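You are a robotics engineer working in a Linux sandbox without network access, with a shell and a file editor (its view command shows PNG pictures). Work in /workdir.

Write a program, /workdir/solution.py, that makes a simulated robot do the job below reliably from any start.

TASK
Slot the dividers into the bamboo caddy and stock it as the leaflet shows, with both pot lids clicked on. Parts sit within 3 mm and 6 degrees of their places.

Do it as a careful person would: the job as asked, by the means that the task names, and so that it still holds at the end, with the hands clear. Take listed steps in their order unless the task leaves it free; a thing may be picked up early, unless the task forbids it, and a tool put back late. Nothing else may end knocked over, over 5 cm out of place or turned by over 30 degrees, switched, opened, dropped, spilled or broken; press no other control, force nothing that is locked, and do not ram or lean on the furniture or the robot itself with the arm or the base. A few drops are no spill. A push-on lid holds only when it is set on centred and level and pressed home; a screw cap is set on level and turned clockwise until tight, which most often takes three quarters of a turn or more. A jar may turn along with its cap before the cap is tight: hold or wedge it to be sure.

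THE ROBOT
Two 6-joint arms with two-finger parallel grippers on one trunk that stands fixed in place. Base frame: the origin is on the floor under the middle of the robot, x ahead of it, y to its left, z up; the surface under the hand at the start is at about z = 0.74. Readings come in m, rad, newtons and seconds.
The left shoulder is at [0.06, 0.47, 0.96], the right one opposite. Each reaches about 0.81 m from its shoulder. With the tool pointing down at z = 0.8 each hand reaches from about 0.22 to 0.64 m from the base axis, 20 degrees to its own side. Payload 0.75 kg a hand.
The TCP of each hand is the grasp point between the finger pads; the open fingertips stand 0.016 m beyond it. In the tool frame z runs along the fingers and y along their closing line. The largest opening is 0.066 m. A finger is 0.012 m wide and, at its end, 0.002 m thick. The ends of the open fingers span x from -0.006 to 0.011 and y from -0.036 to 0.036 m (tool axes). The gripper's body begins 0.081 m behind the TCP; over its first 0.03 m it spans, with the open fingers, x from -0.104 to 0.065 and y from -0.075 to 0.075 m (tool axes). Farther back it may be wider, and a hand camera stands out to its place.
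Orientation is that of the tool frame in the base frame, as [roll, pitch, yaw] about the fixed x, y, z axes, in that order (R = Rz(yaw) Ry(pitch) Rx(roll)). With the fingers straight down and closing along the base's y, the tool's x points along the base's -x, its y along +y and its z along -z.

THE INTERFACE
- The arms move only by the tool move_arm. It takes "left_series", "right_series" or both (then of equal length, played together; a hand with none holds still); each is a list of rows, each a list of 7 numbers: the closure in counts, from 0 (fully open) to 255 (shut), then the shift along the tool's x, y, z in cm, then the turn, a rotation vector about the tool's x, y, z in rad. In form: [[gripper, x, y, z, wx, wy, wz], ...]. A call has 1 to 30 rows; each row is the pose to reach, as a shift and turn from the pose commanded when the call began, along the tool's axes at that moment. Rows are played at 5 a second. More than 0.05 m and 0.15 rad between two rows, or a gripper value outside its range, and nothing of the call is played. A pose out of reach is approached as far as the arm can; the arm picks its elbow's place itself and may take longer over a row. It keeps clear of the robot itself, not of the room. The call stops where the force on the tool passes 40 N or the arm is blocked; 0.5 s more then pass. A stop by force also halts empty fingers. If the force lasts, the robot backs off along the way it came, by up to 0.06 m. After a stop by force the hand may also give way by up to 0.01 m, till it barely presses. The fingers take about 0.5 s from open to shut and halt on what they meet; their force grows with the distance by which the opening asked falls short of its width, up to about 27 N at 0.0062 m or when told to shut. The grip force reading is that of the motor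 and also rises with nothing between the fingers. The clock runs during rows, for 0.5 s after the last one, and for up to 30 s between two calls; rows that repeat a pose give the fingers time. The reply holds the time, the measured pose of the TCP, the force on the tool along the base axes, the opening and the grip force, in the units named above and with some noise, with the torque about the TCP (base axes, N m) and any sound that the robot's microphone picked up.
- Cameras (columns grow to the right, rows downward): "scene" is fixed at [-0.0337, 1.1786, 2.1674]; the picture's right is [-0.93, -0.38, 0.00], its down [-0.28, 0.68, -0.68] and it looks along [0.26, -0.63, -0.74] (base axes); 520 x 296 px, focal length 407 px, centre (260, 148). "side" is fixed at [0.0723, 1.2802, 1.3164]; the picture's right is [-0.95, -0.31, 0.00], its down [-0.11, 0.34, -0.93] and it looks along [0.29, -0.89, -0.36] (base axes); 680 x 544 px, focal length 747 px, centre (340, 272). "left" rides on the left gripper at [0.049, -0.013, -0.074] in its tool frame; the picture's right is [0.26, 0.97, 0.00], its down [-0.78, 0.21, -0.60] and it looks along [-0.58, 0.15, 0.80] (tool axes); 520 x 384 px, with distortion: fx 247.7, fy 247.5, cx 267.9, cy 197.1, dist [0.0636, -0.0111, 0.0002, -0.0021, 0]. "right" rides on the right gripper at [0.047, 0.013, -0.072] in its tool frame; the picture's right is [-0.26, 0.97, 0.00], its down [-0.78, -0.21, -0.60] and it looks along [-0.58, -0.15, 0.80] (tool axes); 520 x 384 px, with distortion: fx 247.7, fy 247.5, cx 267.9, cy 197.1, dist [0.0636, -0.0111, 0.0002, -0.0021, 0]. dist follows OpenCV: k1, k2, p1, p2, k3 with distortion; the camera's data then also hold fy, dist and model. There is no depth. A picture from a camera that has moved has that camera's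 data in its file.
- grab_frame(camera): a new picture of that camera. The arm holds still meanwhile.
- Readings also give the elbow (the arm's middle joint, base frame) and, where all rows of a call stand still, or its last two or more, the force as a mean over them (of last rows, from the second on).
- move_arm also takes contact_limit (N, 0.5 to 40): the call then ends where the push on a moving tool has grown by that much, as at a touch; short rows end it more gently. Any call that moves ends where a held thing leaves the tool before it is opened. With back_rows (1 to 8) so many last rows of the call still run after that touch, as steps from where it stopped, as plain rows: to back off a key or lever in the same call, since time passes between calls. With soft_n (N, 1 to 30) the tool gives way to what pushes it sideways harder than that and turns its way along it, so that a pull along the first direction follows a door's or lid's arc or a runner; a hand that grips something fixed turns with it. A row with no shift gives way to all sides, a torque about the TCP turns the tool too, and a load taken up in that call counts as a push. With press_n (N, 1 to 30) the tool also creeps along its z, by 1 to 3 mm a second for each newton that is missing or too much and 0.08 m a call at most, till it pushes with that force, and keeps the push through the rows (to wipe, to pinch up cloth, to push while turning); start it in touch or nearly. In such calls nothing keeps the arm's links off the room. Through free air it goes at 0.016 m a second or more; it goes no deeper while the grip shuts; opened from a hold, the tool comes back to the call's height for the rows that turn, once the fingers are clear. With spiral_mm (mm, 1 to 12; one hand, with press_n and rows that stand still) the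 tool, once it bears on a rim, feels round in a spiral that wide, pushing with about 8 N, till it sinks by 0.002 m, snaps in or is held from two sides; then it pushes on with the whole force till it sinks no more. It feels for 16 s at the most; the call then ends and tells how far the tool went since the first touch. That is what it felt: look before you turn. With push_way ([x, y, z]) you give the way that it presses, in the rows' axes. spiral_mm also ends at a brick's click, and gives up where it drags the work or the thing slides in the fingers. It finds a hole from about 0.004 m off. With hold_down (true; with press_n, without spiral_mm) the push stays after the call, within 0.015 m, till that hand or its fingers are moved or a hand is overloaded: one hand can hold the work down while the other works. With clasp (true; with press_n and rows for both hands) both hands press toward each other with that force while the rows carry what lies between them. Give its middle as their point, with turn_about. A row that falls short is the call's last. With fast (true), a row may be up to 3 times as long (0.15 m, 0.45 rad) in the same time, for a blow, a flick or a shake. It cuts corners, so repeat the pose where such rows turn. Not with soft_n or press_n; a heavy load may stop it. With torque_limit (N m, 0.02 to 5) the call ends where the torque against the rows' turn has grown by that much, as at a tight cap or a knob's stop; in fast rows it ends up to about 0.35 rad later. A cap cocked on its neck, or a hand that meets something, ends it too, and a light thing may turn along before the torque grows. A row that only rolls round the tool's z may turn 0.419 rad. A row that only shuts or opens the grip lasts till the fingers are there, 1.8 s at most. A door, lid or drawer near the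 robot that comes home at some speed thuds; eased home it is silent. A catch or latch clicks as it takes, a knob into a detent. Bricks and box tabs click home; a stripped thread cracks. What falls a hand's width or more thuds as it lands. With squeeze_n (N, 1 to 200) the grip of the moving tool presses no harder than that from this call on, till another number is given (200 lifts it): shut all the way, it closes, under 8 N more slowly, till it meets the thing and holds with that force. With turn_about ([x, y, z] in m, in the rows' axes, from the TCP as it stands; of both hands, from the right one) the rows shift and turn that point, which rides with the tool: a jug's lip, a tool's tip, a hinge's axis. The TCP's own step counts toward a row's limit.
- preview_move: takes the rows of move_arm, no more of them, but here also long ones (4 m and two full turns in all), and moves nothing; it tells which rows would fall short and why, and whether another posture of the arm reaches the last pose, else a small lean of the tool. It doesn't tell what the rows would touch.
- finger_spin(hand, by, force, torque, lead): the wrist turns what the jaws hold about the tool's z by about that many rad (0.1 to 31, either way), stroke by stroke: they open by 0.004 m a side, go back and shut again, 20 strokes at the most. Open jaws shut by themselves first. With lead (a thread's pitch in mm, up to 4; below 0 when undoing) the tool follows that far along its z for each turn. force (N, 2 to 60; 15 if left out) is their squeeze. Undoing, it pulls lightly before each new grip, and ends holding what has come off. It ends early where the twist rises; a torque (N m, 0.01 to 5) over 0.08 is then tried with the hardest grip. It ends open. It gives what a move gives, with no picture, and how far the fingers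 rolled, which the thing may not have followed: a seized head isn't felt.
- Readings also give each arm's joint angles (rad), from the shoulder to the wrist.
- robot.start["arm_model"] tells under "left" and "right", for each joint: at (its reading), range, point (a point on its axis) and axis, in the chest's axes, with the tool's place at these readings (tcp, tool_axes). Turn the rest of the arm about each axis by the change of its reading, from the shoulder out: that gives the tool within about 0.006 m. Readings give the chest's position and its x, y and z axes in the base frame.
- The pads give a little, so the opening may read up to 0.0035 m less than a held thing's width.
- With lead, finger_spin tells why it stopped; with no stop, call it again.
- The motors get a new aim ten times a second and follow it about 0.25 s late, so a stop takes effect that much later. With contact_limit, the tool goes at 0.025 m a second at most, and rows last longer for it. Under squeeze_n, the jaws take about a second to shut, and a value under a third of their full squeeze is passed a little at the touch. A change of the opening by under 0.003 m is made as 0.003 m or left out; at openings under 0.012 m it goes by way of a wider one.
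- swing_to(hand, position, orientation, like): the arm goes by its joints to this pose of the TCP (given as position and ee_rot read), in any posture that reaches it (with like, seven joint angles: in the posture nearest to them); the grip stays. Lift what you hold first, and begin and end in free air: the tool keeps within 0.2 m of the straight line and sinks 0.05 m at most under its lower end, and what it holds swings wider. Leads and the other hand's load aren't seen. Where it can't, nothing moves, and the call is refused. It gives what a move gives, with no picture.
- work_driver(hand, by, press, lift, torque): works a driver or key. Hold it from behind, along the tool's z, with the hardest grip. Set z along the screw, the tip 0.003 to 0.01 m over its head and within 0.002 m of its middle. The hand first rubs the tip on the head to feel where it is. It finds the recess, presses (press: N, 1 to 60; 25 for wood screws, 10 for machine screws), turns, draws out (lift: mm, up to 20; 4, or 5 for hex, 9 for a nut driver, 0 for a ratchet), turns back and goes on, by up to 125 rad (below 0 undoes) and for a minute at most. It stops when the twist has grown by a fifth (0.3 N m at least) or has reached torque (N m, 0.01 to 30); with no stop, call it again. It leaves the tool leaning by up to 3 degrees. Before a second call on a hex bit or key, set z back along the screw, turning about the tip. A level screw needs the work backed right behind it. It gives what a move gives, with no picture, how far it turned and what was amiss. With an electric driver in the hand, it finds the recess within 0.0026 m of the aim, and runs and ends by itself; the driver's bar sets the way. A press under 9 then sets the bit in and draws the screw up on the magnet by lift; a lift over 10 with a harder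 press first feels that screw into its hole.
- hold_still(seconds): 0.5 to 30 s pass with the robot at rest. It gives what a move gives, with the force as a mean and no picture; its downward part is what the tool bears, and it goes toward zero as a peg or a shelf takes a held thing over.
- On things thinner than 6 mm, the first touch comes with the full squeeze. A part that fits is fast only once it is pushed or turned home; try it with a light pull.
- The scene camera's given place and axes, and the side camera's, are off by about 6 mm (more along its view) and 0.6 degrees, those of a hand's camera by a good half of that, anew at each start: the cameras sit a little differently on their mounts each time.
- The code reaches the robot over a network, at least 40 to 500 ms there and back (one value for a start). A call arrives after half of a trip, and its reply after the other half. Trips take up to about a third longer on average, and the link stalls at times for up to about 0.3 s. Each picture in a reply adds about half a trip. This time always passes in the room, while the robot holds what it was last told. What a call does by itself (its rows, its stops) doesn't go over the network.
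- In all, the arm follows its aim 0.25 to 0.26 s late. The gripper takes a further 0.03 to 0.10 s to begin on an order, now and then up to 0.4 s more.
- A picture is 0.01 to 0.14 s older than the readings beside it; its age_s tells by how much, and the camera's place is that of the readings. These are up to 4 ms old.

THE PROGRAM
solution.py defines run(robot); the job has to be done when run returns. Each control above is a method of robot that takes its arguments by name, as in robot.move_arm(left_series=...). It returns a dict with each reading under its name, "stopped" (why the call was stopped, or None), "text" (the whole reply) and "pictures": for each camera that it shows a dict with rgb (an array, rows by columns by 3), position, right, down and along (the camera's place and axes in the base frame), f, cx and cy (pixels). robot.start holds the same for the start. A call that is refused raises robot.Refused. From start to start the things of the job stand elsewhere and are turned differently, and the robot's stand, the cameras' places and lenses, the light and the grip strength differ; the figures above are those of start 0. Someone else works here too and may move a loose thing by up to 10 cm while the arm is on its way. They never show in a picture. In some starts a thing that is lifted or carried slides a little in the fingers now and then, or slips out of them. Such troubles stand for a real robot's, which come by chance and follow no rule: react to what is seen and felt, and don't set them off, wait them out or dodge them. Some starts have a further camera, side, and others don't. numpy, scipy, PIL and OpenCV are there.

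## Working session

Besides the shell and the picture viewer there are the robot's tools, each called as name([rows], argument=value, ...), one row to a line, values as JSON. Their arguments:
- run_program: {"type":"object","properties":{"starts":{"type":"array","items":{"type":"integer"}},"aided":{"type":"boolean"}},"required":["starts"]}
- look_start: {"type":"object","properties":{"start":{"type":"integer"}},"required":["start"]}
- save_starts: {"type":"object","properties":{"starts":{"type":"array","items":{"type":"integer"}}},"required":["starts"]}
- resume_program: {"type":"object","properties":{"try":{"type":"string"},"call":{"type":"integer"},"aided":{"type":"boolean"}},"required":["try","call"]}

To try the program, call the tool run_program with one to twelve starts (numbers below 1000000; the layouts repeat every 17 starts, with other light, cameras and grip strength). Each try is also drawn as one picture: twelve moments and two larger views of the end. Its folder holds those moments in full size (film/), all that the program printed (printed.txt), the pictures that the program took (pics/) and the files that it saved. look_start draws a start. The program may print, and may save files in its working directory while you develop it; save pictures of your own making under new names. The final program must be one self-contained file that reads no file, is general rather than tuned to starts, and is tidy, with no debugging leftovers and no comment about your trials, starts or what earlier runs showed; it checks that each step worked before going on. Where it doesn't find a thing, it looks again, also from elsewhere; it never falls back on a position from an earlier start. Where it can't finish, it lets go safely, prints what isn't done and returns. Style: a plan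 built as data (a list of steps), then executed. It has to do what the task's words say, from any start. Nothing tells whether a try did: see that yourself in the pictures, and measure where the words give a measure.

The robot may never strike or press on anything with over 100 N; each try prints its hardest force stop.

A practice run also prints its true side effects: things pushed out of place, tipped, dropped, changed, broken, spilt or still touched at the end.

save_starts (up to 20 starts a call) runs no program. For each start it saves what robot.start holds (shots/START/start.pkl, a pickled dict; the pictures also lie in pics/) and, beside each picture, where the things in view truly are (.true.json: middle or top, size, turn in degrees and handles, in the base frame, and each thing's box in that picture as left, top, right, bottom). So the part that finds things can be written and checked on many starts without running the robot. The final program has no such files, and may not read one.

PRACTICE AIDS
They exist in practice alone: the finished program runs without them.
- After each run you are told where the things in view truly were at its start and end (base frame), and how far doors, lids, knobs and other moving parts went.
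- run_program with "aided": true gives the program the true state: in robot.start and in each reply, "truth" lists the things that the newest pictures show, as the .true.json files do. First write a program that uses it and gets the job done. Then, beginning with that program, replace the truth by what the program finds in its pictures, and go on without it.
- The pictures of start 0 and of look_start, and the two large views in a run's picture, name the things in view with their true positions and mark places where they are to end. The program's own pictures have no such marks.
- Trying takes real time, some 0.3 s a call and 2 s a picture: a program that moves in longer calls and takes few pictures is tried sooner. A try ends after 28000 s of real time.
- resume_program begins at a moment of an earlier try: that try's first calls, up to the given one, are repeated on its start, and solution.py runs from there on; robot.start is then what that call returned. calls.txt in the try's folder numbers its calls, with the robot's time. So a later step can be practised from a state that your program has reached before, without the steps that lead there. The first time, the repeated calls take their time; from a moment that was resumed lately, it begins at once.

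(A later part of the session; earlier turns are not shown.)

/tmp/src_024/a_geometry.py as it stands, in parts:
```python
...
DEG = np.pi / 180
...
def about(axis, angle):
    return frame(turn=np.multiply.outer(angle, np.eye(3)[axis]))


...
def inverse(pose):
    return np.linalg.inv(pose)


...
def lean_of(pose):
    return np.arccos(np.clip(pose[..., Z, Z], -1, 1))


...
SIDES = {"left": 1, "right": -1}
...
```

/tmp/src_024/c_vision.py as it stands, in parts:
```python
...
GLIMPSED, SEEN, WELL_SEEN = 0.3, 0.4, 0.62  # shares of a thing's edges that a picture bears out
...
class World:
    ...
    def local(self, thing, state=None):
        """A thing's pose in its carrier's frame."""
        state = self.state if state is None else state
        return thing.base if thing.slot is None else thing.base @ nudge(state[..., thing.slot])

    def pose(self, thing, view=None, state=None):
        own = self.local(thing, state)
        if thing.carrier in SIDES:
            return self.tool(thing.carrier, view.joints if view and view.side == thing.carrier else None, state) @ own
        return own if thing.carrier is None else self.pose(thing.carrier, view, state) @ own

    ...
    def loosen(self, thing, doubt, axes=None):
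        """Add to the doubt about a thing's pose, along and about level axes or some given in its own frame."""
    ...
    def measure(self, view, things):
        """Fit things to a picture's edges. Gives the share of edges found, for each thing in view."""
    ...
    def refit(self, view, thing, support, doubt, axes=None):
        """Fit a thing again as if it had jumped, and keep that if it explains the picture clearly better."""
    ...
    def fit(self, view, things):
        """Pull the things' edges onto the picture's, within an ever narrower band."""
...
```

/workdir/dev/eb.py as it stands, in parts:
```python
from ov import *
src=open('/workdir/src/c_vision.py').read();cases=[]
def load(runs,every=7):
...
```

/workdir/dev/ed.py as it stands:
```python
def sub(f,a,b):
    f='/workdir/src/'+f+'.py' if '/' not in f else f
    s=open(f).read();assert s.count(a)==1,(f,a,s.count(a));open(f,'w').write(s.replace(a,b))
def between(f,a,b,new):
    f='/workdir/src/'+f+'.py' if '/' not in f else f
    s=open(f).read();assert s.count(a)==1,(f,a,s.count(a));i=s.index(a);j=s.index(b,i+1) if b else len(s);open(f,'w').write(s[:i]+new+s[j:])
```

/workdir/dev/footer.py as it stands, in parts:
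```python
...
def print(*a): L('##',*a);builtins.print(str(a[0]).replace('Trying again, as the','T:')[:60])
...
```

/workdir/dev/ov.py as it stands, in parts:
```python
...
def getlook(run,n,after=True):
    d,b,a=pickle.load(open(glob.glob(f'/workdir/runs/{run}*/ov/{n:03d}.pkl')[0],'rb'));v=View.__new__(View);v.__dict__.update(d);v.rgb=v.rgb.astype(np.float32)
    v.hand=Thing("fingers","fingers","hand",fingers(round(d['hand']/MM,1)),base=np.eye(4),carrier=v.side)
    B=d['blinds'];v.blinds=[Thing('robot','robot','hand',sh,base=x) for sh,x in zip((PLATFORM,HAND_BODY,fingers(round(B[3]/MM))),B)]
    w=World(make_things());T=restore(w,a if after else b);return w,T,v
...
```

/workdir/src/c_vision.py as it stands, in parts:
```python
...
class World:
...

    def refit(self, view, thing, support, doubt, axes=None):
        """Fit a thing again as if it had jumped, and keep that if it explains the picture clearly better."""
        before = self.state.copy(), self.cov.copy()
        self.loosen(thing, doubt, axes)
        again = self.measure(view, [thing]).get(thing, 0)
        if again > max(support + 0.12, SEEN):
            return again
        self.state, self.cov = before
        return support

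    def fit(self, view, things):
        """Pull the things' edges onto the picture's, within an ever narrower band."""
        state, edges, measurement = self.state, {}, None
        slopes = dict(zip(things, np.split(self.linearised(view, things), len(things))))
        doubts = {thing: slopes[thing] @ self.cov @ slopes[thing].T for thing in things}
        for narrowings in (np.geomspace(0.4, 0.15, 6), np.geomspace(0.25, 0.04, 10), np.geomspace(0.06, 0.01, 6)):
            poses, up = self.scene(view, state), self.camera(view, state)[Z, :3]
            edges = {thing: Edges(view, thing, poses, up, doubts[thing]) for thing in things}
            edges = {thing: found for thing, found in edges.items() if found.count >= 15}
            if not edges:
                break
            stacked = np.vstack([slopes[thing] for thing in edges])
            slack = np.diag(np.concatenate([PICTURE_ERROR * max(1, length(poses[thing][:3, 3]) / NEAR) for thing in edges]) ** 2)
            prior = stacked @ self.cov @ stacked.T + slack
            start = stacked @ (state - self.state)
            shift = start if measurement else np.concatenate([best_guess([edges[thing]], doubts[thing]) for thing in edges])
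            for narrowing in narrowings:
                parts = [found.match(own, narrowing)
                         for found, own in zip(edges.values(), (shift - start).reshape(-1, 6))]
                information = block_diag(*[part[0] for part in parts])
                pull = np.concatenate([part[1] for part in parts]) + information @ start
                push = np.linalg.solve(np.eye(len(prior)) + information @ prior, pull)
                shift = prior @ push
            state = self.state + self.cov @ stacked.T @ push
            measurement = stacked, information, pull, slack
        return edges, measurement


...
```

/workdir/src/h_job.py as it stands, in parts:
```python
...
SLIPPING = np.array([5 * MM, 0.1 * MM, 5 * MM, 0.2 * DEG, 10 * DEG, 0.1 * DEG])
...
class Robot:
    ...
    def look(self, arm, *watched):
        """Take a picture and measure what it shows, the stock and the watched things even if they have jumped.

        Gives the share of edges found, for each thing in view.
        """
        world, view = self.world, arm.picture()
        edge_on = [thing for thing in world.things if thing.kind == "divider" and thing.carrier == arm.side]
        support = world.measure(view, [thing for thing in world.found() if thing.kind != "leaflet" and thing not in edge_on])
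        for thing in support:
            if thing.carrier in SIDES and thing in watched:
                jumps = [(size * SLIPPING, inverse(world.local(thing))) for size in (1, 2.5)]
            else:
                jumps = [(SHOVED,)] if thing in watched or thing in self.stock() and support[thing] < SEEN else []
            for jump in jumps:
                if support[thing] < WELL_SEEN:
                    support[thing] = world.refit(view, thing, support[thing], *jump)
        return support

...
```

```bash
cd /workdir && cat src/d_search.py
```

```text
# ---------------------------------------------------------- finding things

ON_TABLE = spread(4, 0.2, 0.05, 4)
SEATED = spread(2.5, 1, 0.1, 3)
LYING = spread(1, 0.2, 0.2, 2.5)
PROPPED = spread(1, 1, 2.5, 2.5)
CERTAIN = 0.88
IN_REST = np.array([2 * MM, 0.4 * MM, 0.2 * MM, 2 * DEG, 0.1 * DEG, 0.3 * DEG])
YAW_PERIOD = {"box": 90, "divider": 180, "rest": 180, "caddy": 180}


def coverage(world, view, height):
    """How well a picture shows each cell of the level grid at a height."""
    camera = world.camera(view)
    clear = view.framed.copy()
    for blind in [view.hand] + view.blinds:
        clear &= ~view.outline(blind.shape, inverse(camera) @ world.pose(blind, view), margin=4)
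    away = np.dstack([GRID_X, GRID_Y, np.full(GRID_X.shape, height)]) - camera[:3, 3]
    return view.from_above(clear, camera, height) * (away @ camera[:3, Z] > 0.03) * np.minimum(0.25 / length(away), 1) ** 3


def colour_layers(world, colour, views, heights):
    """For each cell of the level grid at each height, how far the pictures agree that it has the colour."""
    layers = np.zeros((2,) + GRID_X.shape + (len(heights),), np.float32)
    for view in views:
        likeness = view.likeness(colour)
        for level, height in enumerate(TABLE_Z + heights):
            weight = coverage(world, view, height)
            layers[..., level] += (view.from_above(likeness, world.camera(view), height) - 0.4) * weight, weight
    return layers[0] / (layers[1] + 0.03)


def rim_scores(world, shape, views):
    """For each cell of the level grid, how clearly the pictures show a pot's round rim about it."""
    height, lines, weights = TABLE_Z + RIM * MM, 0, 0.03
    for view in views:
        laid = view.from_above(tones(view.rgb)[..., 0], world.camera(view), height, fine=3)
        slope = cv2.Scharr(laid, -1, 1, 0) + 1j * cv2.Scharr(laid, -1, 0, 1)
        line = (slope ** 2 / (np.abs(slope) ** 2 + 1)).reshape(len(GRID_X), 3, -1, 3).mean((1, 3))
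        weight = coverage(world, view, height)
        lines, weights = lines + line * weight, weights + weight
    steps = np.arange(-7, 8) * GRID
    spoke = steps + 1j * steps[:, None]
    ring = np.exp(-0.5 * ((np.abs(spoke) - shape.high[X] + MM) / (2 * MM)) ** 2)
    ring = ring / ring.sum() * np.exp(2j * np.angle(spoke))
    return sum(cv2.filter2D(part(lines / weights), -1, part(ring)) for part in (np.real, np.imag))


def stencil(world, thing, heights, yaw):
    """Weights that count a thing's cross sections for it and the band round them against it."""
    parts = world.riders(thing) if thing.kind == "rest" else []
    cells = int(max(part.shape.radius for part in parts + [thing]) / GRID) + 6
    steps = np.arange(-cells, cells + 1) * GRID
    points = np.stack(np.meshgrid(steps, steps, heights), -1) @ about(Z, yaw)[:3, :3]
    gap = np.min([thing.shape.distance(points)] + [p.shape.distance(place(inverse(p.base), points)) for p in parts], 0)
    if thing.kind == "caddy":
        gap = (np.abs(points[..., :2]) - thing.shape.high[:2]).max(-1)
    inside, band = np.clip(0.5 - gap / GRID, 0, 1), (gap > 4 * MM) & (gap < 16 * MM)
    if thing.kind == "leaflet":
        beside, behind = np.abs(points[..., X]) - thing.shape.high[X], points[..., Y] - thing.shape.low[Y]
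        inside = (beside < 0) * (behind > 0) * np.exp(-behind / 0.15)
        band = ((np.abs(behind - 0.01) < 0.03) & (beside < 0.05) & (inside == 0)) * np.where(beside > 0, 2, 1)
    return (inside / inside.sum() - band / band.sum()).astype(np.float32)


def shape_scores(world, thing, views):
    """For each cell of the level grid, how well a thing's colour fills its shape there, and at which yaw."""
    top = 0.042 if thing.kind == "rest" and world.riders(thing) else min(thing.shape.height, 0.09)
    heights = top * np.array([0.2, 0.45, 0.7, 0.92])
    yaws = np.arange(0, YAW_PERIOD.get(thing.kind, 1), 4 if thing.shape.radius > 0.05 else 10) * DEG
    if thing.kind == "leaflet":
        heights, yaws = np.zeros(1), np.arange(-130, -50, 3) * DEG
    layers, scores = colour_layers(world, thing.colour, views, heights), []
    for yaw in yaws:
        weights = stencil(world, thing, heights, yaw)
        rim = len(weights) // 2
        scores.append(cv2.matchTemplate(np.pad(layers, ((rim, rim), (rim, rim), (0, 0))), weights, cv2.TM_CCORR))
    return np.max(scores, 0), yaws[np.argmax(scores, 0)]


def candidates(world, thing, views, around=None, reach=np.inf):
    """Free poses on the table at which the pictures may show a thing, the best first."""
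    if thing.colour == "black":
        scores, yaws = rim_scores(world, thing.shape, views), np.zeros(GRID_X.shape)
    else:
        scores, yaws = shape_scores(world, thing, views)
    cells = np.dstack([GRID_X, GRID_Y, np.full(GRID_X.shape, TABLE_Z)])
    free = length(cells[..., :2] - (0 if around is None else around[:2])) < reach
    free &= GRID_X > (0.55 if thing.kind == "leaflet" else 0.17)
    for other in world.found():
        if other.carrier is None:
            free &= (np.abs(place(inverse(world.pose(other)), cells)[..., :2]) > other.shape.high[:2] + 0.008).any(-1)
    for _ in range(4):
        cell = np.unravel_index((scores * free).argmax(), scores.shape)
        if scores[cell] * free[cell] < 0.08:
            return
        yield on_table(GRID_X[cell], GRID_Y[cell], yaws[cell])
        free &= length(cells - cells[cell]) > 0.025


def resemblance(seen, rgb):
    """How much some tones look like a colour, in light or in shade; from 0 to 1."""
    expected = tones(rgb)
    brighter = seen[..., 0] - expected[..., 0]
    return np.exp(-0.2 * (hue_gap(seen, expected, 0.025) + (brighter / np.where(brighter > 0, 0.17, 0.3)) ** 2))


def unexplained(world, colour, view, points):
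    """How much more a picture looks like a colour or a label at some points than like what is known there.

    Gives that, and how well it sees the points.
    """
    camera, poses = world.camera(view), world.scene(view)
    pixels = np.stack(np.meshgrid(*[np.arange(0, n, 2) for n in view.size]), -1)
    depth, known = Edges.render(view.rays(pixels.reshape(-1, 2)), poses, camera[Z, :3])
    seen = tones(cv2.GaussianBlur(view.rgb, (0, 0), 0.8)[::2, ::2])
    vote = (np.max([resemblance(seen, 0.85 * np.array(COLOURS[own])) for own in (colour, "white")], 0)
            - resemblance(seen, known.reshape(seen.shape)))
    usable = view.framed.copy()
    for leaflet in (thing for thing in poses if thing.kind == "leaflet"):
        usable &= ~view.outline(leaflet.shape, poses[leaflet], margin=4)
    depth = np.minimum(depth, 9).reshape(seen.shape[:2]) * usable[::2, ::2]
    points = place(inverse(camera), points)
    image = view.sample(np.dstack([vote, depth]), view.project(points) / 2)
    return image[..., 0], (image[..., 1] > np.maximum(points[..., Z] - 2 * MM, 0.03)) / length(points) ** 2


class Traces:
    """Where in the space over the table, within reach of a spot, the pictures agree on a lost thing's colour."""

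    def __init__(self, world, thing, views, around, reach):
        self.thing, self.chance = thing, np.random.default_rng(len(views))
        self.points = thing.shape.skin(thing.shape.radius / 6) - thing.shape.middle
        self.low = np.append(np.clip(around[:2] - reach, (0.15, -0.7), (0.7, 0.6)), TABLE_Z - 2 * GRID)
        high = np.append(np.clip(around[:2] + reach, (0.25, -0.6), (0.8, 0.7)), TABLE_Z + 0.14)
        size = ((high - self.low) / GRID).astype(int)
        self.cells = self.low + GRID * np.column_stack(combinations(*map(np.arange, size)))
        votes, weights = -1, 8
        for view in views:
            vote, weight = unexplained(world, thing.colour, view, self.cells.reshape(size[0], -1, 3))
            votes, weights = votes + vote * weight, weights + weight
        self.volume = np.where(self.cells[:, Z] < TABLE_Z - MM, -1, (votes / weights).ravel()).reshape(size)

    def worth(self, middles):
        """How much of the traces the thing covers, for poses of its middle; the lower the better."""
        spots = np.moveaxis(place(middles, self.points) - self.low, -1, 0) / GRID
        return map_coordinates(self.volume, spots, order=1, cval=-0.3).mean(-1) - middles[..., Z, 3]

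    def best_fits(self, odds, lean=None):
        """Poses of the thing's middle, the best first: lying on the table at a lean, or in any attitude."""
        middles = frame(self.chance.choice(self.cells, 4000, p=odds), Rotation.random(4000, self.chance).as_rotvec())
        freedom = np.repeat([1, 2 / self.thing.shape.radius], 3)
        if lean is not None:
            height = TABLE_Z - place(about(X, lean), self.points)[:, Z].min()
            middles = frame(middles[:, :3, 3] * (1, 1, 0) + (0, 0, height)) @ about(Z, yaw_of(middles)) @ about(X, lean)
            freedom *= (1, 1, 0, 0, 0, 1)
        for stride in np.geomspace(6 * MM, MM, 25):
            middles = middles[np.argsort(-self.worth(middles))[:20]]
            steps = stride * freedom * self.chance.normal(size=(30, 20, 6)) * (self.chance.random((30, 20, 6)) < 0.5)
            spots = middles[:, :3, 3]
            tried = np.concatenate([[middles], frame(spots) @ nudge(steps) @ frame(-spots) @ middles])
            middles = tried[self.worth(tried).argmax(0), np.arange(20)]
        return middles

    def guesses(self):
        """Rough poses and their doubts, for the three strongest traces in turn."""
        shape, lid = self.thing.shape, self.thing.kind == "lid"
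        strength, foot = gaussian_filter(np.maximum(self.volume, 1e-3), 2).ravel() ** 4, frame(-shape.middle)
        for _ in range(3):
            odds = strength * (length(self.cells - self.cells[strength.argmax()]) < shape.radius + 0.015)
            strength, odds = strength - odds, odds / odds.sum()
            for lean, ways in ((0, 1), (130, 6) if lid else (90, 2), (180, 1)):
                middle = self.best_fits(odds, lean * DEG)[0]
                for turn in np.arange(ways) * 2 * np.pi / ways:
                    yield middle @ frame(turn=turn * middle[Z, :3]) @ foot, LYING
            first, *others = self.best_fits(odds)
            for middle in [first] + [other for other in others if abs(other[:3, Z] @ first[:3, Z]) < 0.9][:1]:
                for pose in sorted(middle @ about(X, np.array([0, np.pi])) @ foot, key=lean_of):
                    yield pose, PROPPED


def guess(world, thing, views):
    """Take the best candidate for a large thing as it is."""
    thing.base = None
    for pose in itertools.islice(candidates(world, thing, views), 1):
        world.put(thing, pose, ON_TABLE)


def clearest(world, things, views):
    """The pictures that show some things, those first that show most of them from nearest."""
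    def worth(view):
        share = np.mean([world.shows(view, thing, thing.shape.points[::3])[1].mean() for thing in things])
        return share / length(world.camera(view)[:3, 3] - world.pose(things[0])[:3, 3])
    worths = np.array([worth(view) for view in views])
    return [views[i] for i in np.argsort(-worths) if worths[i] > 0.25]


def colouring(world, thing, view):
    """How well a thing's faces have their colours in a picture."""
    pixels, visible = world.shows(view, thing, thing.shape.skin(4 * MM))
    _, expected = Edges.render(view.rays(pixels[visible]), world.scene(view), world.camera(view)[Z, :3])
    return resemblance(tones(view.sample(view.rgb, pixels[None])[0, visible]), expected).sum() / max(1, visible.sum())


def top_heaviness(world, thing, views):
    """From -1 to 1, how much more detail the pictures show at a thing's top, with its print or mouth, than at its foot."""
    points, detail, counts = thing.shape.skin(2 * MM), 1e-3, 1
    ends = np.array([points[:, Z] > 0.7 * thing.shape.height, points[:, Z] < 0.3 * thing.shape.height])
    for view in views:
        pixels, visible = world.shows(view, thing, points)
        inner = cv2.erode(view.outline(thing.shape, world.scene(view)[thing], 0).astype(np.uint8), np.ones((7, 7)))
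        visible &= view.sample(inner, pixels[None])[0] > 0.99
        busy = np.abs(cv2.Laplacian(cv2.GaussianBlur(tones(view.rgb)[..., 0], (0, 0), 1), -1))
        detail, counts = detail + (ends & visible) @ view.sample(busy, pixels[None])[0], counts + (ends & visible).sum(1)
    top, foot = detail / counts
    return (top - foot) / (top + foot)


def oddness(world, thing, views):
    """What speaks against a thing's pose: wrong colours, hovering or sinking in, leaning, and being the wrong way up."""
    pose, others = world.pose(thing), [other for other in world.found() if other is not thing]
    odd = max(0, 0.35 - np.mean([colouring(world, thing, view) for view in views])) + 0.05 * lean_of(pose) / np.pi
    if thing.carrier is None and thing.kind in GRIPS:
        odd += max(0, abs(clearance(world, pose[None], thing.shape.skin(4 * MM), others)[0]) - 3 * MM) / 0.03
    if thing.kind in ("box", "pot") and lean_of(pose) > 60 * DEG:
        odd += 0.15 * (top_heaviness(world, thing, views) < 0)
    return odd


def try_pose(world, thing, views, pose, doubt, carrier):
    """Fit a thing, with whatever it carries, from a pose. Gives how well the pictures bear that out."""
    period = YAW_PERIOD.get(thing.kind, 1) * DEG
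    world.put(thing, pose @ about(Z, period * np.round((yaw_of(thing.last) - yaw_of(pose)) / period)), doubt, carrier)
    group = [thing] + world.riders(thing)
    views = clearest(world, group, views)[:5]
    if len(views) < 2:
        return 0
    supports = [np.mean(list(world.measure(view, group).values()) or [0]) for view in views]
    return (np.mean(supports) + np.median(supports)) / 2 - oddness(world, thing, views) - 0.05 * (doubt is PROPPED)


def identify(world, thing, views, guesses, enough=0.5):
    """Believe the guess (pose, doubt and carrier) that is borne out best, if any is well enough."""
    start = best = None, None, world.state, world.cov
    for pose, doubt, carrier in guesses:
        world.state, world.cov = world.state.copy(), world.cov.copy()
        score = try_pose(world, thing, views, pose, doubt, carrier)
        if score > enough:
            best, enough = (thing.base, thing.carrier, world.state, world.cov), score
        thing.base, thing.carrier, world.state, world.cov = start
        if score > CERTAIN:
            break
    thing.base, thing.carrier, world.state, world.cov = best
    return best is not start


def standing(world, thing, views, around=None, reach=np.inf):
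    """Guesses for a thing that stands on the table."""
    return ((pose, ON_TABLE, None) for pose in candidates(world, thing, views, around, reach))


def aligned(world, thing, views, pose, doubt):
    """A rough pose, shifted by up to several times a doubt to where the edges suit all pictures at once."""
    world.put(thing, pose, doubt)
    views = clearest(world, [thing], views)[:5]
    for size in (5, 4, 3, 2, 1):
        wider = size ** 2 * world.cov[thing.slot, thing.slot]
        edges = [Edges(view, thing, world.scene(view), world.camera(view)[Z, :3], wider) for view in views]
        thing.base = thing.base @ nudge(best_guess(edges, wider))
    return thing.base


def anywhere(world, thing, views, seats, reach):
    """Guesses for a lost thing, within reach of where it was: in one of some seats, standing, or fallen."""
    around = thing.last[:3, 3]
    for carrier, seat in seats:
        if length((world.place_on(carrier, seat)[:3, 3] - around)[:2]) < reach:
            yield world.place_on(carrier, seat), SEATED, carrier
    yield from standing(world, thing, views, around, reach)
    if thing.kind in GRIPS:
        for pose, doubt in Traces(world, thing, views, around, reach).guesses():
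            yield aligned(world, thing, views, pose, doubt), doubt, None


def calibrate(world, caddy, views):
    """Learn both arms' errors from pictures of the caddy; the second pass starts from the first one's result."""
    fresh = world.cov.copy()
    for doubt in (spread(15, 0.3, 0.05, 4), spread(8, 0.3, 0.05, 2)):
        world.cov = fresh.copy()
        world.put(caddy, world.pose(caddy), doubt)
        supports = {side: [0] for side in SIDES}
        for view in clearest(world, [caddy], views):
            supports[view.side].append(world.measure(view, [caddy]).get(caddy, 0))
    return all(np.sum(np.array(own) > 0.6) >= 3 for own in supports.values())


def surface_tones(world, thing, points, normals, views):
    """The tones that each picture shows at points on a thing's surface, and how well it sees them."""
    seen, weights = [], []
    for view in views:
        pixels, visible = world.shows(view, thing, points)
        away = (inverse(world.pose(thing, view)) @ world.camera(view))[:3, 3] - points
        seen.append(tones(view.sample(view.rgb, pixels[None])[0]))
        weights.append(visible * np.maximum((unit(away) * normals).sum(1) - 0.15, 0) / length(away))
    return np.array(seen), np.array(weights)


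def plate_ahead(world, caddy, views):
    """Evidence that the caddy's dark plate, not plain bamboo, is on its -y side; below zero for +y."""
    x, side, z = combinations(np.arange(-30, 31, 6), (-1, 1), (20, 24, 30, 34))
    points = np.column_stack([x, 58.5 * side, z]) * MM
    seen, weights = surface_tones(world, caddy, points, np.outer(side, (0, 1, 0)), views)
    plate_like = np.clip((0.3 - seen[..., 2] - seen[..., 1] / 2) / 0.25, -1, 1)
    return (weights * plate_like * -side).sum() / len(points)
```

```bash
cd /workdir && cut -c1-170 runs/024_start38/log.txt | sed -n '/look 51 /,/look 62 /p'; echo; cut -c1-170 runs/024_start43/log.txt | sed -n '/look 2 /,/look 24 /p'
```

```text
  look 51 r shortd2=80 | err [2.9 -4.5 0.0] tilt 0 z [6.0 42.0]
    reach z=63.2 [0.7 0.1 0.5 -0.0 0.3 -0.0] F [-11 -14   4]
    trim 1
    reach z=52.2 [0.3 -0.4 1.0 0.0 0.2 -0.1] F [ -8 -10   4]
    reach z=47.2 [-0.4 -0.5 -0.0 -0.0 0.2 0.0] F [-10 -10   4]
    fingers -> 3.7 32.7
PLACE short divider 2 caddy [0.0 0.0 8.0] call 237
    reach z=67.4 [1.2 -0.6 1.3 0.4 0.2 -0.2] F [ 5  5 -8]
  look 52 r  | rel [-0.8 0.3 58.1 0.3 -0.1 -0.2] hand [0.0 -0.0 -0.0 -0.0] | err [12.6 -4.2 26.5] tilt 36 z [13.0 104.0]
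  look 53 l shortd2=13 | rel [-0.7 0.4 58.2 0.2 -0.0 -0.2] hand [-0.0 0.0 0.0 0.0] | err [12.5 -3.6 26.5] tilt 36 z [13.0 104.0]
    reach z=51.3 [2.1 1.3 -0.5 0.6 -0.7 -0.2] F [-4 -7  6]
    trim 4
    refit shortd2 38->84 [10.3 0.3 -17.6 0.2 -22.7 -0.1]
  look 54 l shortd2=84 | rel [9.8 0.1 22.9 0.1 -22.0 -0.4] hand [2.7 0.2 -20.2 -22.7] | err [1.8 -6.5 0.9] tilt 22 z [11.0 83.0]
    trim 11
    refit caddy 41->93 [-1.6 -5.1 -0.0 0.0 0.0 -3.0]
  look 55 l longd=44 shortd2=91 | rel [6.5 -4.0 36.7 -0.0 -0.9 3.8] hand [3.2 0.2 -22.1 -24.5] | err [2.1 -7.0 0.0] tilt 1 z [44.0 82.0]
    trim 3
  look 56 l shortd2=83 | rel [-1.0 -1.7 40.0 -0.2 0.9 -0.2] hand [3.3 0.1 -21.7 -24.4] | err [2.5 -6.5 0.3] tilt 1 z [47.0 85.0]
    dip 8.8 went 4.3 [ -9 -17   5]
    reach z=35.3 [-2.0 -2.6 8.0 0.2 0.6 -0.0] F [-5 -5  9]
  look 57 l shortd2=88 | rel [-1.7 -2.6 35.4 0.2 0.9 0.0] hand [3.3 0.1 -21.3 -24.1] | err [2.2 -7.2 0.7] tilt 1 z [43.0 80.0]
    reach z=56.3 [-1.2 1.0 1.1 -0.1 -0.2 -0.3] F [10 16 -8]
  look 58 r  | rel [-1.5 0.7 48.7 -0.1 -0.2 0.0] hand [3.2 0.1 -21.2 -24.1] | err [1.9 -6.8 0.0] tilt 1 z [57.0 93.0]
  look 59 l shortd2=82 | rel [-2.2 0.7 49.2 -0.1 0.3 -0.1] hand [2.6 0.2 -20.7 -23.6] | err [2.4 -6.6 0.5] tilt 1 z [57.0 93.0]
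    reach z=51.3 [1.3 -0.9 -0.4 0.0 -0.1 -0.3] F [3 3 4]
    trim 1
  look 60 l shortd2=89 | rel [-0.8 -0.6 39.5 0.1 1.0 -0.0] hand [2.4 0.1 -20.4 -23.6] | err [2.5 -6.6 0.7] tilt 1 z [47.0 84.0]
    dip 8.3 went 3.7 [1 3 7]
    reach z=35.3 [-2.0 0.2 5.1 0.3 1.3 0.1] F [0 0 8]
  look 61 l shortd2=86 | rel [-2.1 0.4 32.7 0.4 1.8 0.1] hand [2.4 0.1 -19.8 -23.1] | err [1.8 -7.1 -0.0] tilt 2 z [39.0 78.0]
    reach z=56.3 [2.3 0.1 -2.3 0.1 0.7 -0.2] F [  4   6 -10]
  look 62 r  | rel [2.1 -0.3 45.9 -0.0 0.7 0.1] hand [2.4 0.1 -19.8 -23.1] | err [1.7 -6.9 0.2] tilt 1 z [53.0 91.0]

  look 2 l longd=92 | err [-3.0 -2.0 0.1] tilt 0 z [6.0 42.0]
    reach z=61.1 [-0.4 -0.5 -0.0 0.2 -0.1 -0.0] F [ 0 -1  5]
    trim 1
    reach z=50.1 [1.1 1.1 1.2 0.3 0.4 0.5] F [-2  6  3]
    reach z=45.1 [0.3 1.5 -0.8 0.2 0.2 0.5] F [0 0 6]
    fingers -> 3.7 33.0
PLACE long divider caddy [0.0 0.0 8.0] call 70
    reach z=65.8 [1.5 -2.2 2.9 0.0 0.5 -0.1] F [  0   1 -10]
  look 3 l  | rel [-2.7 -0.1 56.8 -0.2 0.4 0.3] hand [-0.0 0.0 0.0 0.0] | err [-3.0 -0.0 -0.0] tilt 0 z [64.0 101.0]
  look 4 r longd=60 | rel [-2.8 0.1 56.6 -0.0 0.4 0.3] hand [-0.1 0.2 -0.2 -0.1] | err [-3.0 0.2 -0.2] tilt 0 z [64.0 101.0]
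    reach z=51.2 [-0.5 -0.8 -1.7 -0.1 0.5 0.0] F [1 0 5]
    trim 5
  look 5 r longd=76 | rel [0.4 1.4 39.7 0.6 -0.3 0.0] hand [0.2 0.1 0.1 0.0] | err [-2.2 0.2 -0.1] tilt 0 z [47.0 84.0]
    dip 8.1 went 5.6 [-4  4  5]
    reach z=35.2 [0.2 -0.2 0.7 -0.1 0.0 -0.1] F [-4  4  4]
  look 6 r longd=83 | rel [0.4 -0.2 27.6 -0.0 -0.1 -0.1] hand [0.4 0.1 -0.1 -0.2] | err [-2.6 -0.7 -0.2] tilt 0 z [36.0 72.0]
    reach z=26.2 [1.1 1.1 1.9 0.1 -0.2 0.4] F [ 0 -1  5]
  look 7 r longd=86 | rel [0.8 0.9 19.9 0.1 0.2 0.3] hand [0.5 0.1 -0.1 0.2] | err [-2.5 -0.7 0.1] tilt 0 z [28.0 64.0]
    reach z=17.2 [0.5 0.8 2.2 -0.2 0.2 0.1] F [-3  1  5]
  look 8 r longd=88 | rel [0.9 0.5 11.4 -0.2 0.1 0.1] hand [1.0 0.1 0.1 0.2] | err [-3.6 -0.8 0.6] tilt 0 z [19.0 55.0]
    reach z=6.7 [0.6 1.5 2.5 -0.1 0.2 -0.2] F [-5  4  5]
  look 9 r longd=87 | rel [-0.4 0.1 0.7 -0.0 0.1 -0.1] hand [0.3 0.2 -0.1 0.1] | err [-2.5 -0.9 -0.0] tilt 0 z [9.0 45.0]
  LETGO drop 0
    reach z=73.8 [0.4 0.5 0.2 -0.1 -0.0 0.0] F [ 3 -2 -8]
  look 10 l longd=90 | rel [-0.1 -0.0 0.0 0.0 -0.0 -0.0] | err [-3.5 0.3 0.3] tilt 0 z [8.0 44.0]
  look 11 r longd=74 | rel [-0.1 -0.0 0.0 0.0 0.0 -0.0] | err [-3.5 0.2 0.3] tilt 0 z [8.0 44.0]
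PICK short divider 1 left tilt 0 v [24.0 -0.0 39.0] call 96 t 214.3
  look 12 l shortd1=100 | err [-3.1 -0.2 0.1] tilt 0 z [6.0 42.0]
    reach z=71.1 [-0.4 1.0 -1.2 -0.5 -0.0 -0.5] F [ 3 -1  7]
  look 13 l shortd1=96 | err [-2.9 -0.2 0.1] tilt 0 z [6.0 42.0]
    reach z=61.1 [0.2 0.3 0.5 0.1 -0.2 -0.2] F [ 2 -1  7]
    trim 1
    reach z=50.1 [-0.8 -0.8 -0.6 0.2 -0.1 0.3] F [3 0 8]
    reach z=45.1 [-0.3 0.0 0.0 0.2 0.2 0.2] F [1 1 6]
    fingers -> 3.7 32.2
PLACE short divider 1 caddy [-51.0 0.0 8.0] call 109
    reach z=65.1 [0.1 0.7 0.4 0.2 0.1 0.0] F [ -2  -1 -11]
  look 14 l  | rel [-2.2 0.0 55.7 0.2 0.3 0.1] hand [-0.0 0.0 0.0 0.0] | err [-2.5 -0.2 0.9] tilt 0 z [63.0 99.0]
  look 15 r shortd1=86 | rel [-2.3 0.2 55.5 0.4 -0.1 0.1] hand [-0.1 0.1 -0.1 -0.4] | err [-2.6 -0.0 0.7] tilt 0 z [63.0 99.0]
    reach z=51.2 [-2.0 0.2 -2.0 0.6 0.3 0.1] F [-6  3  4]
    trim 2
  look 16 r shortd1=86 | rel [1.2 -0.3 39.3 0.1 -0.0 -0.0] hand [-0.6 0.2 -0.0 -0.2] | err [-3.0 0.3 0.5] tilt 0 z [47.0 83.0]
    dip 7.3 went 4.2 [-2  1  7]
    reach z=35.2 [1.6 -0.4 2.3 0.1 -0.0 -0.1] F [1 0 6]
  look 17 r shortd1=90 | rel [0.8 -0.1 29.5 0.2 0.2 -0.0] hand [-0.7 0.3 0.1 0.0] | err [-2.6 0.2 0.7] tilt 1 z [37.0 74.0]
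    reach z=26.2 [1.5 -0.4 0.8 0.2 0.2 -0.1] F [-2  4  6]
  look 18 r shortd1=81 | rel [0.3 -0.3 19.0 0.3 0.9 0.2] hand [-0.9 0.4 0.3 0.7] | err [-2.9 -0.2 0.2] tilt 1 z [26.0 63.0]
    reach z=17.2 [1.6 -0.7 2.9 -0.1 -0.0 0.1] F [ 4 -3  2]
  look 19 r shortd1=79 | rel [-1.0 -0.5 12.6 -0.0 3.4 0.3] hand [-3.2 0.4 0.7 4.1] | err [-3.1 -0.4 0.7] tilt 4 z [16.0 59.0]
    reach z=6.7 [2.1 -0.3 0.8 0.1 -0.2 0.0] F [ 13 -10  -7]
  look 20 r shortd1=76 | rel [-1.3 -0.1 0.2 0.2 1.2 0.4] hand [-4.8 0.5 1.6 5.5] | err [-4.2 -0.4 0.4] tilt 0 z [8.0 44.0]
  LETGO drop 0
    reach z=72.4 [0.5 0.7 0.2 -0.1 0.2 0.3] F [ 4 -2 -9]
  look 21 l shortd1=92 | rel [0.1 -0.4 -0.0 0.1 0.0 -0.0] | err [-3.2 0.2 0.2] tilt 0 z [8.0 44.0]
  look 22 r shortd1=86 | rel [0.1 -0.4 0.0 0.1 0.0 -0.0] | err [-3.3 0.2 0.2] tilt 0 z [8.0 44.0]
PICK short divider 2 left tilt 0 v [-24.0 0.0 39.0] call 133 t 285.5
  look 23 l shortd2=95 | err [-4.1 -0.9 0.0] tilt 0 z [6.0 42.0]
    reach z=71.0 [1.4 -0.0 -1.3 0.6 0.2 0.1] F [2 0 6]
  look 24 l shortd2=93 | err [-4.2 -0.7 0.1] tilt 0 z [6.0 42.0]
```

```bash
cd /workdir && cat dev/ov.py dev/ed.py; ls dev; grep -h -A3 "^PLACE" runs/02[24]_start*/log.txt | grep "look" | awk '{for(i=1;i<=NF;i++) if($i ~ /=/){split($i,a,"="); if(a[2]<40) print; break}}' | cut -c1-170 | head -40
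```

```text
from lib import *
def restore(w,snap):
    w.state,w.cov=snap[0].copy(),snap[1].copy();T={t.name:t for t in w.things}
    if len(snap[2])<len(w.things):
        k=len(w.things)-len(snap[2]);names=snap[5] if len(snap)>5 else None
        for n in('swab pot','pad pot')[:k]: T[n].kind,T[n].shape='closed pot',closed_pot(T[n].colour)
        w.things[:]=[t for t in w.things if t.name in names] if names else w.things[:-k]
    for t,(b,c) in zip(w.things,snap[2]): t.base=b;t.carrier=T.get(c,c)
    w.joints,w.pictured=dict(snap[3]),dict(snap[4]);return T
def getlook(run,n,after=True):
    d,b,a=pickle.load(open(glob.glob(f'/workdir/runs/{run}*/ov/{n:03d}.pkl')[0],'rb'));v=View.__new__(View);v.__dict__.update(d);v.rgb=v.rgb.astype(np.float32)
    v.hand=Thing("fingers","fingers","hand",fingers(round(d['hand']/MM,1)),base=np.eye(4),carrier=v.side)
    B=d['blinds'];v.blinds=[Thing('robot','robot','hand',sh,base=x) for sh,x in zip((PLATFORM,HAND_BODY,fingers(round(B[3]/MM))),B)]
    w=World(make_things());T=restore(w,a if after else b);return w,T,v
if __name__=='__main__':
    run=sys.argv[1];k=float(os.environ.get('K',1));ims=[];N=list(map(int,sys.argv[2:]));box=eval(os.environ.get('BOX','0,520,0,384'))
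    for n in N:
        w,T,v=getlook(run,n);im=draw(w,v,None,k,130) if not os.environ.get('RAW') else cv2.resize(np.clip(v.rgb[...,::-1]*130,0,255).astype(np.uint8),None,fx=k,fy=k,interpolation=cv2.INTER_CUBIC)
        x0,x1,y0,y1=(int(b*k) for b in box);ims.append(im[y0:y1,x0:x1])
    mont(ims,'/workdir/pics/a.png',min(len(N),max(1,int(1900/ims[0].shape[1]))),N)
def sub(f,a,b):
    f='/workdir/src/'+f+'.py' if '/' not in f else f
    s=open(f).read();assert s.count(a)==1,(f,a,s.count(a));open(f,'w').write(s.replace(a,b))
def between(f,a,b,new):
    f='/workdir/src/'+f+'.py' if '/' not in f else f
    s=open(f).read();assert s.count(a)==1,(f,a,s.count(a));i=s.index(a);j=s.index(b,i+1) if b else len(s);open(f,'w').write(s[:i]+new+s[j:])
c1.pkl
c1.py
c2.py
c3.py
c4.py
c5.py
cad.py
collect.py
common.py
crop.py
d1.py
drops.py
eb.py
eb2.py
eb3.py
eb4.py
ed.py
ex1.py
exbase.py
f1.py
f2.py
f3.py
fl.py
fl2.py
fl3.py
fl4.py
footer.py
hist.py
j1.py
k1.py
k2.py
kin.py
lf.py
lg.py
lib.py
lidfit.py
m1.py
m2.py
mont.py
ov.py
p1.py
p2.py
p3.py
p4.py
p5.py
p6.py
plan0.py
sv.py
topple.py
v1.py
v10.py
v11.py
v12.py
v13.py
v14.py
v15.py
v16.py
v2.py
v3.py
v4.py
v5.py
v6.py
v7.py
v8.py
v9.py
vis0.py
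zoom.py
  look 113 l shampoo=31 showergel=20 showercapbox=93 | rel [0.1 1.6 -0.8 0.0 -0.7 -1.8] hand [1.3 0.1 -0.4 -0.6] | err [0.6 1.0 -0.5] tilt 0 z [8.0 68.0]
  look 151 l longd=26 lid2=90 | rel [-1.7 1.8 27.7 2.1 1.3 0.0] hand [-0.6 1.0 0.9 1.1] | err [-1.4 -0.5 -0.0] tilt 0 z [86.0 115.0]
  look 182 r showergel=15 swabpot=95 | rel [-1.8 0.2 0.3 -1.8 1.4 -0.3] hand [-1.1 -2.0 0.3 1.1] | err [-2.5 0.1 11.1] tilt 1 z [8.0 66.0]
  look 131 l showergel=18 lid2=75 | rel [-3.4 -1.5 26.2 0.8 1.1 -0.3] hand [-0.1 0.2 0.5 0.3] | err [-3.1 -3.3 0.7] tilt 1 z [84.0 113.0]
  look 139 r showergel=26 swabpot=66 | rel [-6.0 -3.1 -0.2 -1.2 3.1 1.8] hand [-1.9 -1.8 -0.6 2.6] | err [-4.9 -3.3 10.5] tilt 1 z [8.0 67.0]
  look 114 l longd=36 swabpot=65 | rel [-1.9 1.4 55.1 1.3 -0.2 0.5] hand [0.5 0.7 0.9 -0.4] | err [-1.4 -0.6 1.6] tilt 1 z [61.0 120.0]
  look 130 l longd=36 showergel=17 lid2=86 | rel [-3.7 1.2 27.6 0.4 0.6 -0.1] hand [0.2 0.2 1.1 -0.0] | err [-1.6 -0.7 0.2] tilt 1 z [87.0 115.0]
  look 154 l showergel=15 bathcubebox=93 | rel [0.5 -4.3 -0.5 -1.0 0.2 -2.0] hand [-0.0 -1.6 -0.5 -0.0] | err [-0.9 -1.5 -0.2] tilt 0 z [8.0 68.0]
  look 53 l shortd2=13 | rel [-0.7 0.4 58.2 0.2 -0.0 -0.2] hand [-0.0 0.0 0.0 0.0] | err [12.5 -3.6 26.5] tilt 36 z [13.0 104.0]
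  look 191 r showergel=22 lid1=67 | rel [3.1 -1.2 31.6 -0.1 -0.2 -0.4] hand [-0.0 -0.1 0.7 0.1] | err [1.5 -7.3 1.0] tilt 0 z [90.0 119.0]
  look 117 r showergel=31 showercapbox=95 | rel [2.8 1.4 -1.4 0.1 -1.1 0.3] hand [0.5 0.0 -1.0 -1.0] | err [-3.0 -0.6 -1.2] tilt 0 z [8.0 68.0]
  look 25 l lid2=6 | rel [-0.3 2.8 52.9 0.6 -0.1 -0.3] hand [0.0 -0.0 -0.0 -0.0] | err [-2.8 1.3 0.3] tilt 0 z [61.0 97.0]
  look 14 l showercapbox=0 | rel [-0.2 -3.0 55.5 -0.2 0.2 0.0] hand [-0.0 0.0 -0.0 0.0] | err [2.1 5.0 0.3] tilt 0 z [63.0 99.0]
  look 29 l lotion=0 | rel [2.2 -2.0 53.1 -0.5 0.1 -0.4] hand [0.0 -0.0 0.0 -0.0] | err [2.6 5.1 0.0] tilt 0 z [61.0 97.0]
  look 96 l shortrest=1 lotion=87 | rel [-1.6 -0.5 57.4 0.7 1.7 -0.1] hand [-1.2 0.8 -0.1 1.6] | err [1.7 5.0 -0.4] tilt 0 z [66.0 156.0]
  look 131 r shortd3=34 padpot=71 | rel [0.8 -1.6 57.3 0.5 0.1 -0.1] hand [0.1 0.8 0.4 -0.2] | err [2.9 5.6 0.6] tilt 0 z [65.0 123.0]
  look 147 l lotion=36 swabpot=74 | rel [-3.4 0.9 1.0 0.1 0.2 0.5] hand [-0.4 -0.1 0.6 0.2] | err [2.8 3.8 11.6] tilt 1 z [8.0 66.0]
```

```bash
cd /workdir/dev && cat > r1.py <<'EOF'
from ov import *
w,T,v=getlook('024_start38',53);t=T['short divider 2']
b=t.base,w.state.copy(),w.cov.copy()
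for size in (1,1.5,2.5,4):
  for turn in (0,-25,25,-40,40):
    t.base,w.state,w.cov=about(Y,turn*DEG)@b[0],b[1].copy(),b[2].copy()
    w.loosen(t,size*SLIPPING,inverse(w.local(t)))
    s=w.measure(v,[t]).get(t,0)
    print(size,turn,round(s,2),round(lean_of(w.pose(t))/DEG))
EOF
python r1.py; python ov.py 024_start38 52 53
```

```text
1 0 0.31 0
1 -25 0.34 25
1 25 0.42 37
1 -40 0.15 40
1 40 0.87 36
1.5 0 0.25 0
1.5 -25 0.27 25
1.5 25 0.85 36
1.5 -40 0.19 40
1.5 40 0.88 36
2.5 0 0.34 0
2.5 -25 0.21 25
2.5 25 0.84 36
2.5 -40 0.17 40
2.5 40 0.88 36
4 0 0.33 0
4 -25 0.29 25
4 25 0.85 36
4 -40 0.18 40
4 40 0.87 36
```

View /workdir/pics/a.png

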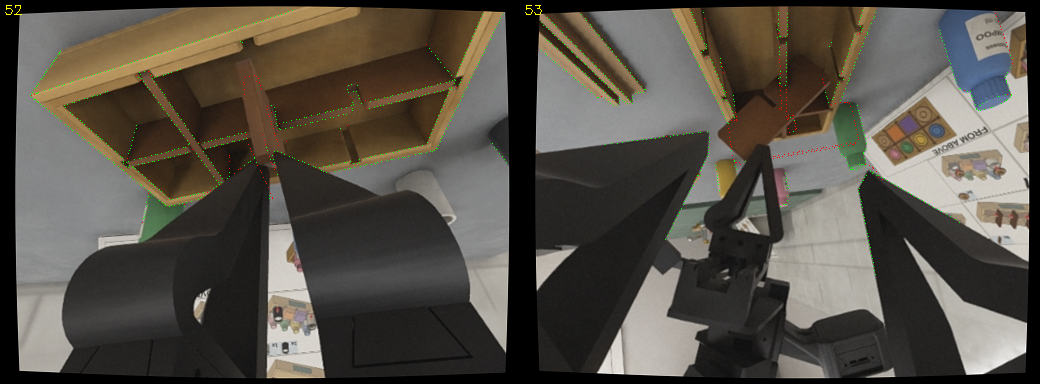

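```bash
cd /workdir/dev && cat > /tmp/e1.py <<'EOF'
import sys; sys.path.insert(0,'/workdir/dev')
from ed import *
between('c_vision','    def refit(self','    def fit(self','''    def refit(self, view, thing, support, doubt, swing=0.0):
        """Fit a thing again as if it had jumped, and keep that if it explains the picture clearly better.

        The doubt about a held thing is in the tool's axes, and it may have swung between the pads.
        """
        before = thing.base, self.state.copy(), self.cov.copy()
        thing.base = about(Y, swing) @ thing.base
        self.loosen(thing, doubt, inverse(self.local(thing)) if thing.carrier in SIDES else None)
        again = self.measure(view, [thing]).get(thing, 0)
        if again > max(support + 0.12, WELL_SEEN if swing else SEEN):
            return again
        thing.base, self.state, self.cov = before
        return support

''')
sub('h_job','''                jumps = [(size * SLIPPING, inverse(world.local(thing))) for size in (1, 2.5)]
''','''                jumps = [(size * SLIPPING, swing * DEG) for size, swing in ((1, 0), (2.5, 0), (2, 30), (2, -30))]
''')
EOF
python /tmp/e1.py; cd /workdir; grep -h -A9 "^INSPECT True" runs/02[24]_start*/log.txt | grep true | python -c "
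import sys,re,numpy as np
R=[]
for l in sys.stdin:
    a,b=[np.array(x.split(),float) for x in re.findall(r'\[(.*?)\]',l)]
    R.append((np.hypot(*a[:2]),np.hypot(*b),np.hypot(*(a[:2]-b))))
R=np.array(R);print(len(R),R.mean(0),np.percentile(R,[50,90,97,100],axis=0))
print(R[R[:,1]>2.1].round(1))
"
```

```text
64 [0.98297555 1.13386234 0.63780188] [[0.99497475 1.06891895 0.63638398]
 [1.74037774 1.83306089 1.00349129]
 [1.9002455  2.34789452 1.12796376]
 [1.94164878 2.6        1.26491106]]
[[1.9 2.1 0.4]
 [1.4 2.3 1. ]
 [1.4 2.6 1.2]
 [1.9 2.4 0.6]]
```

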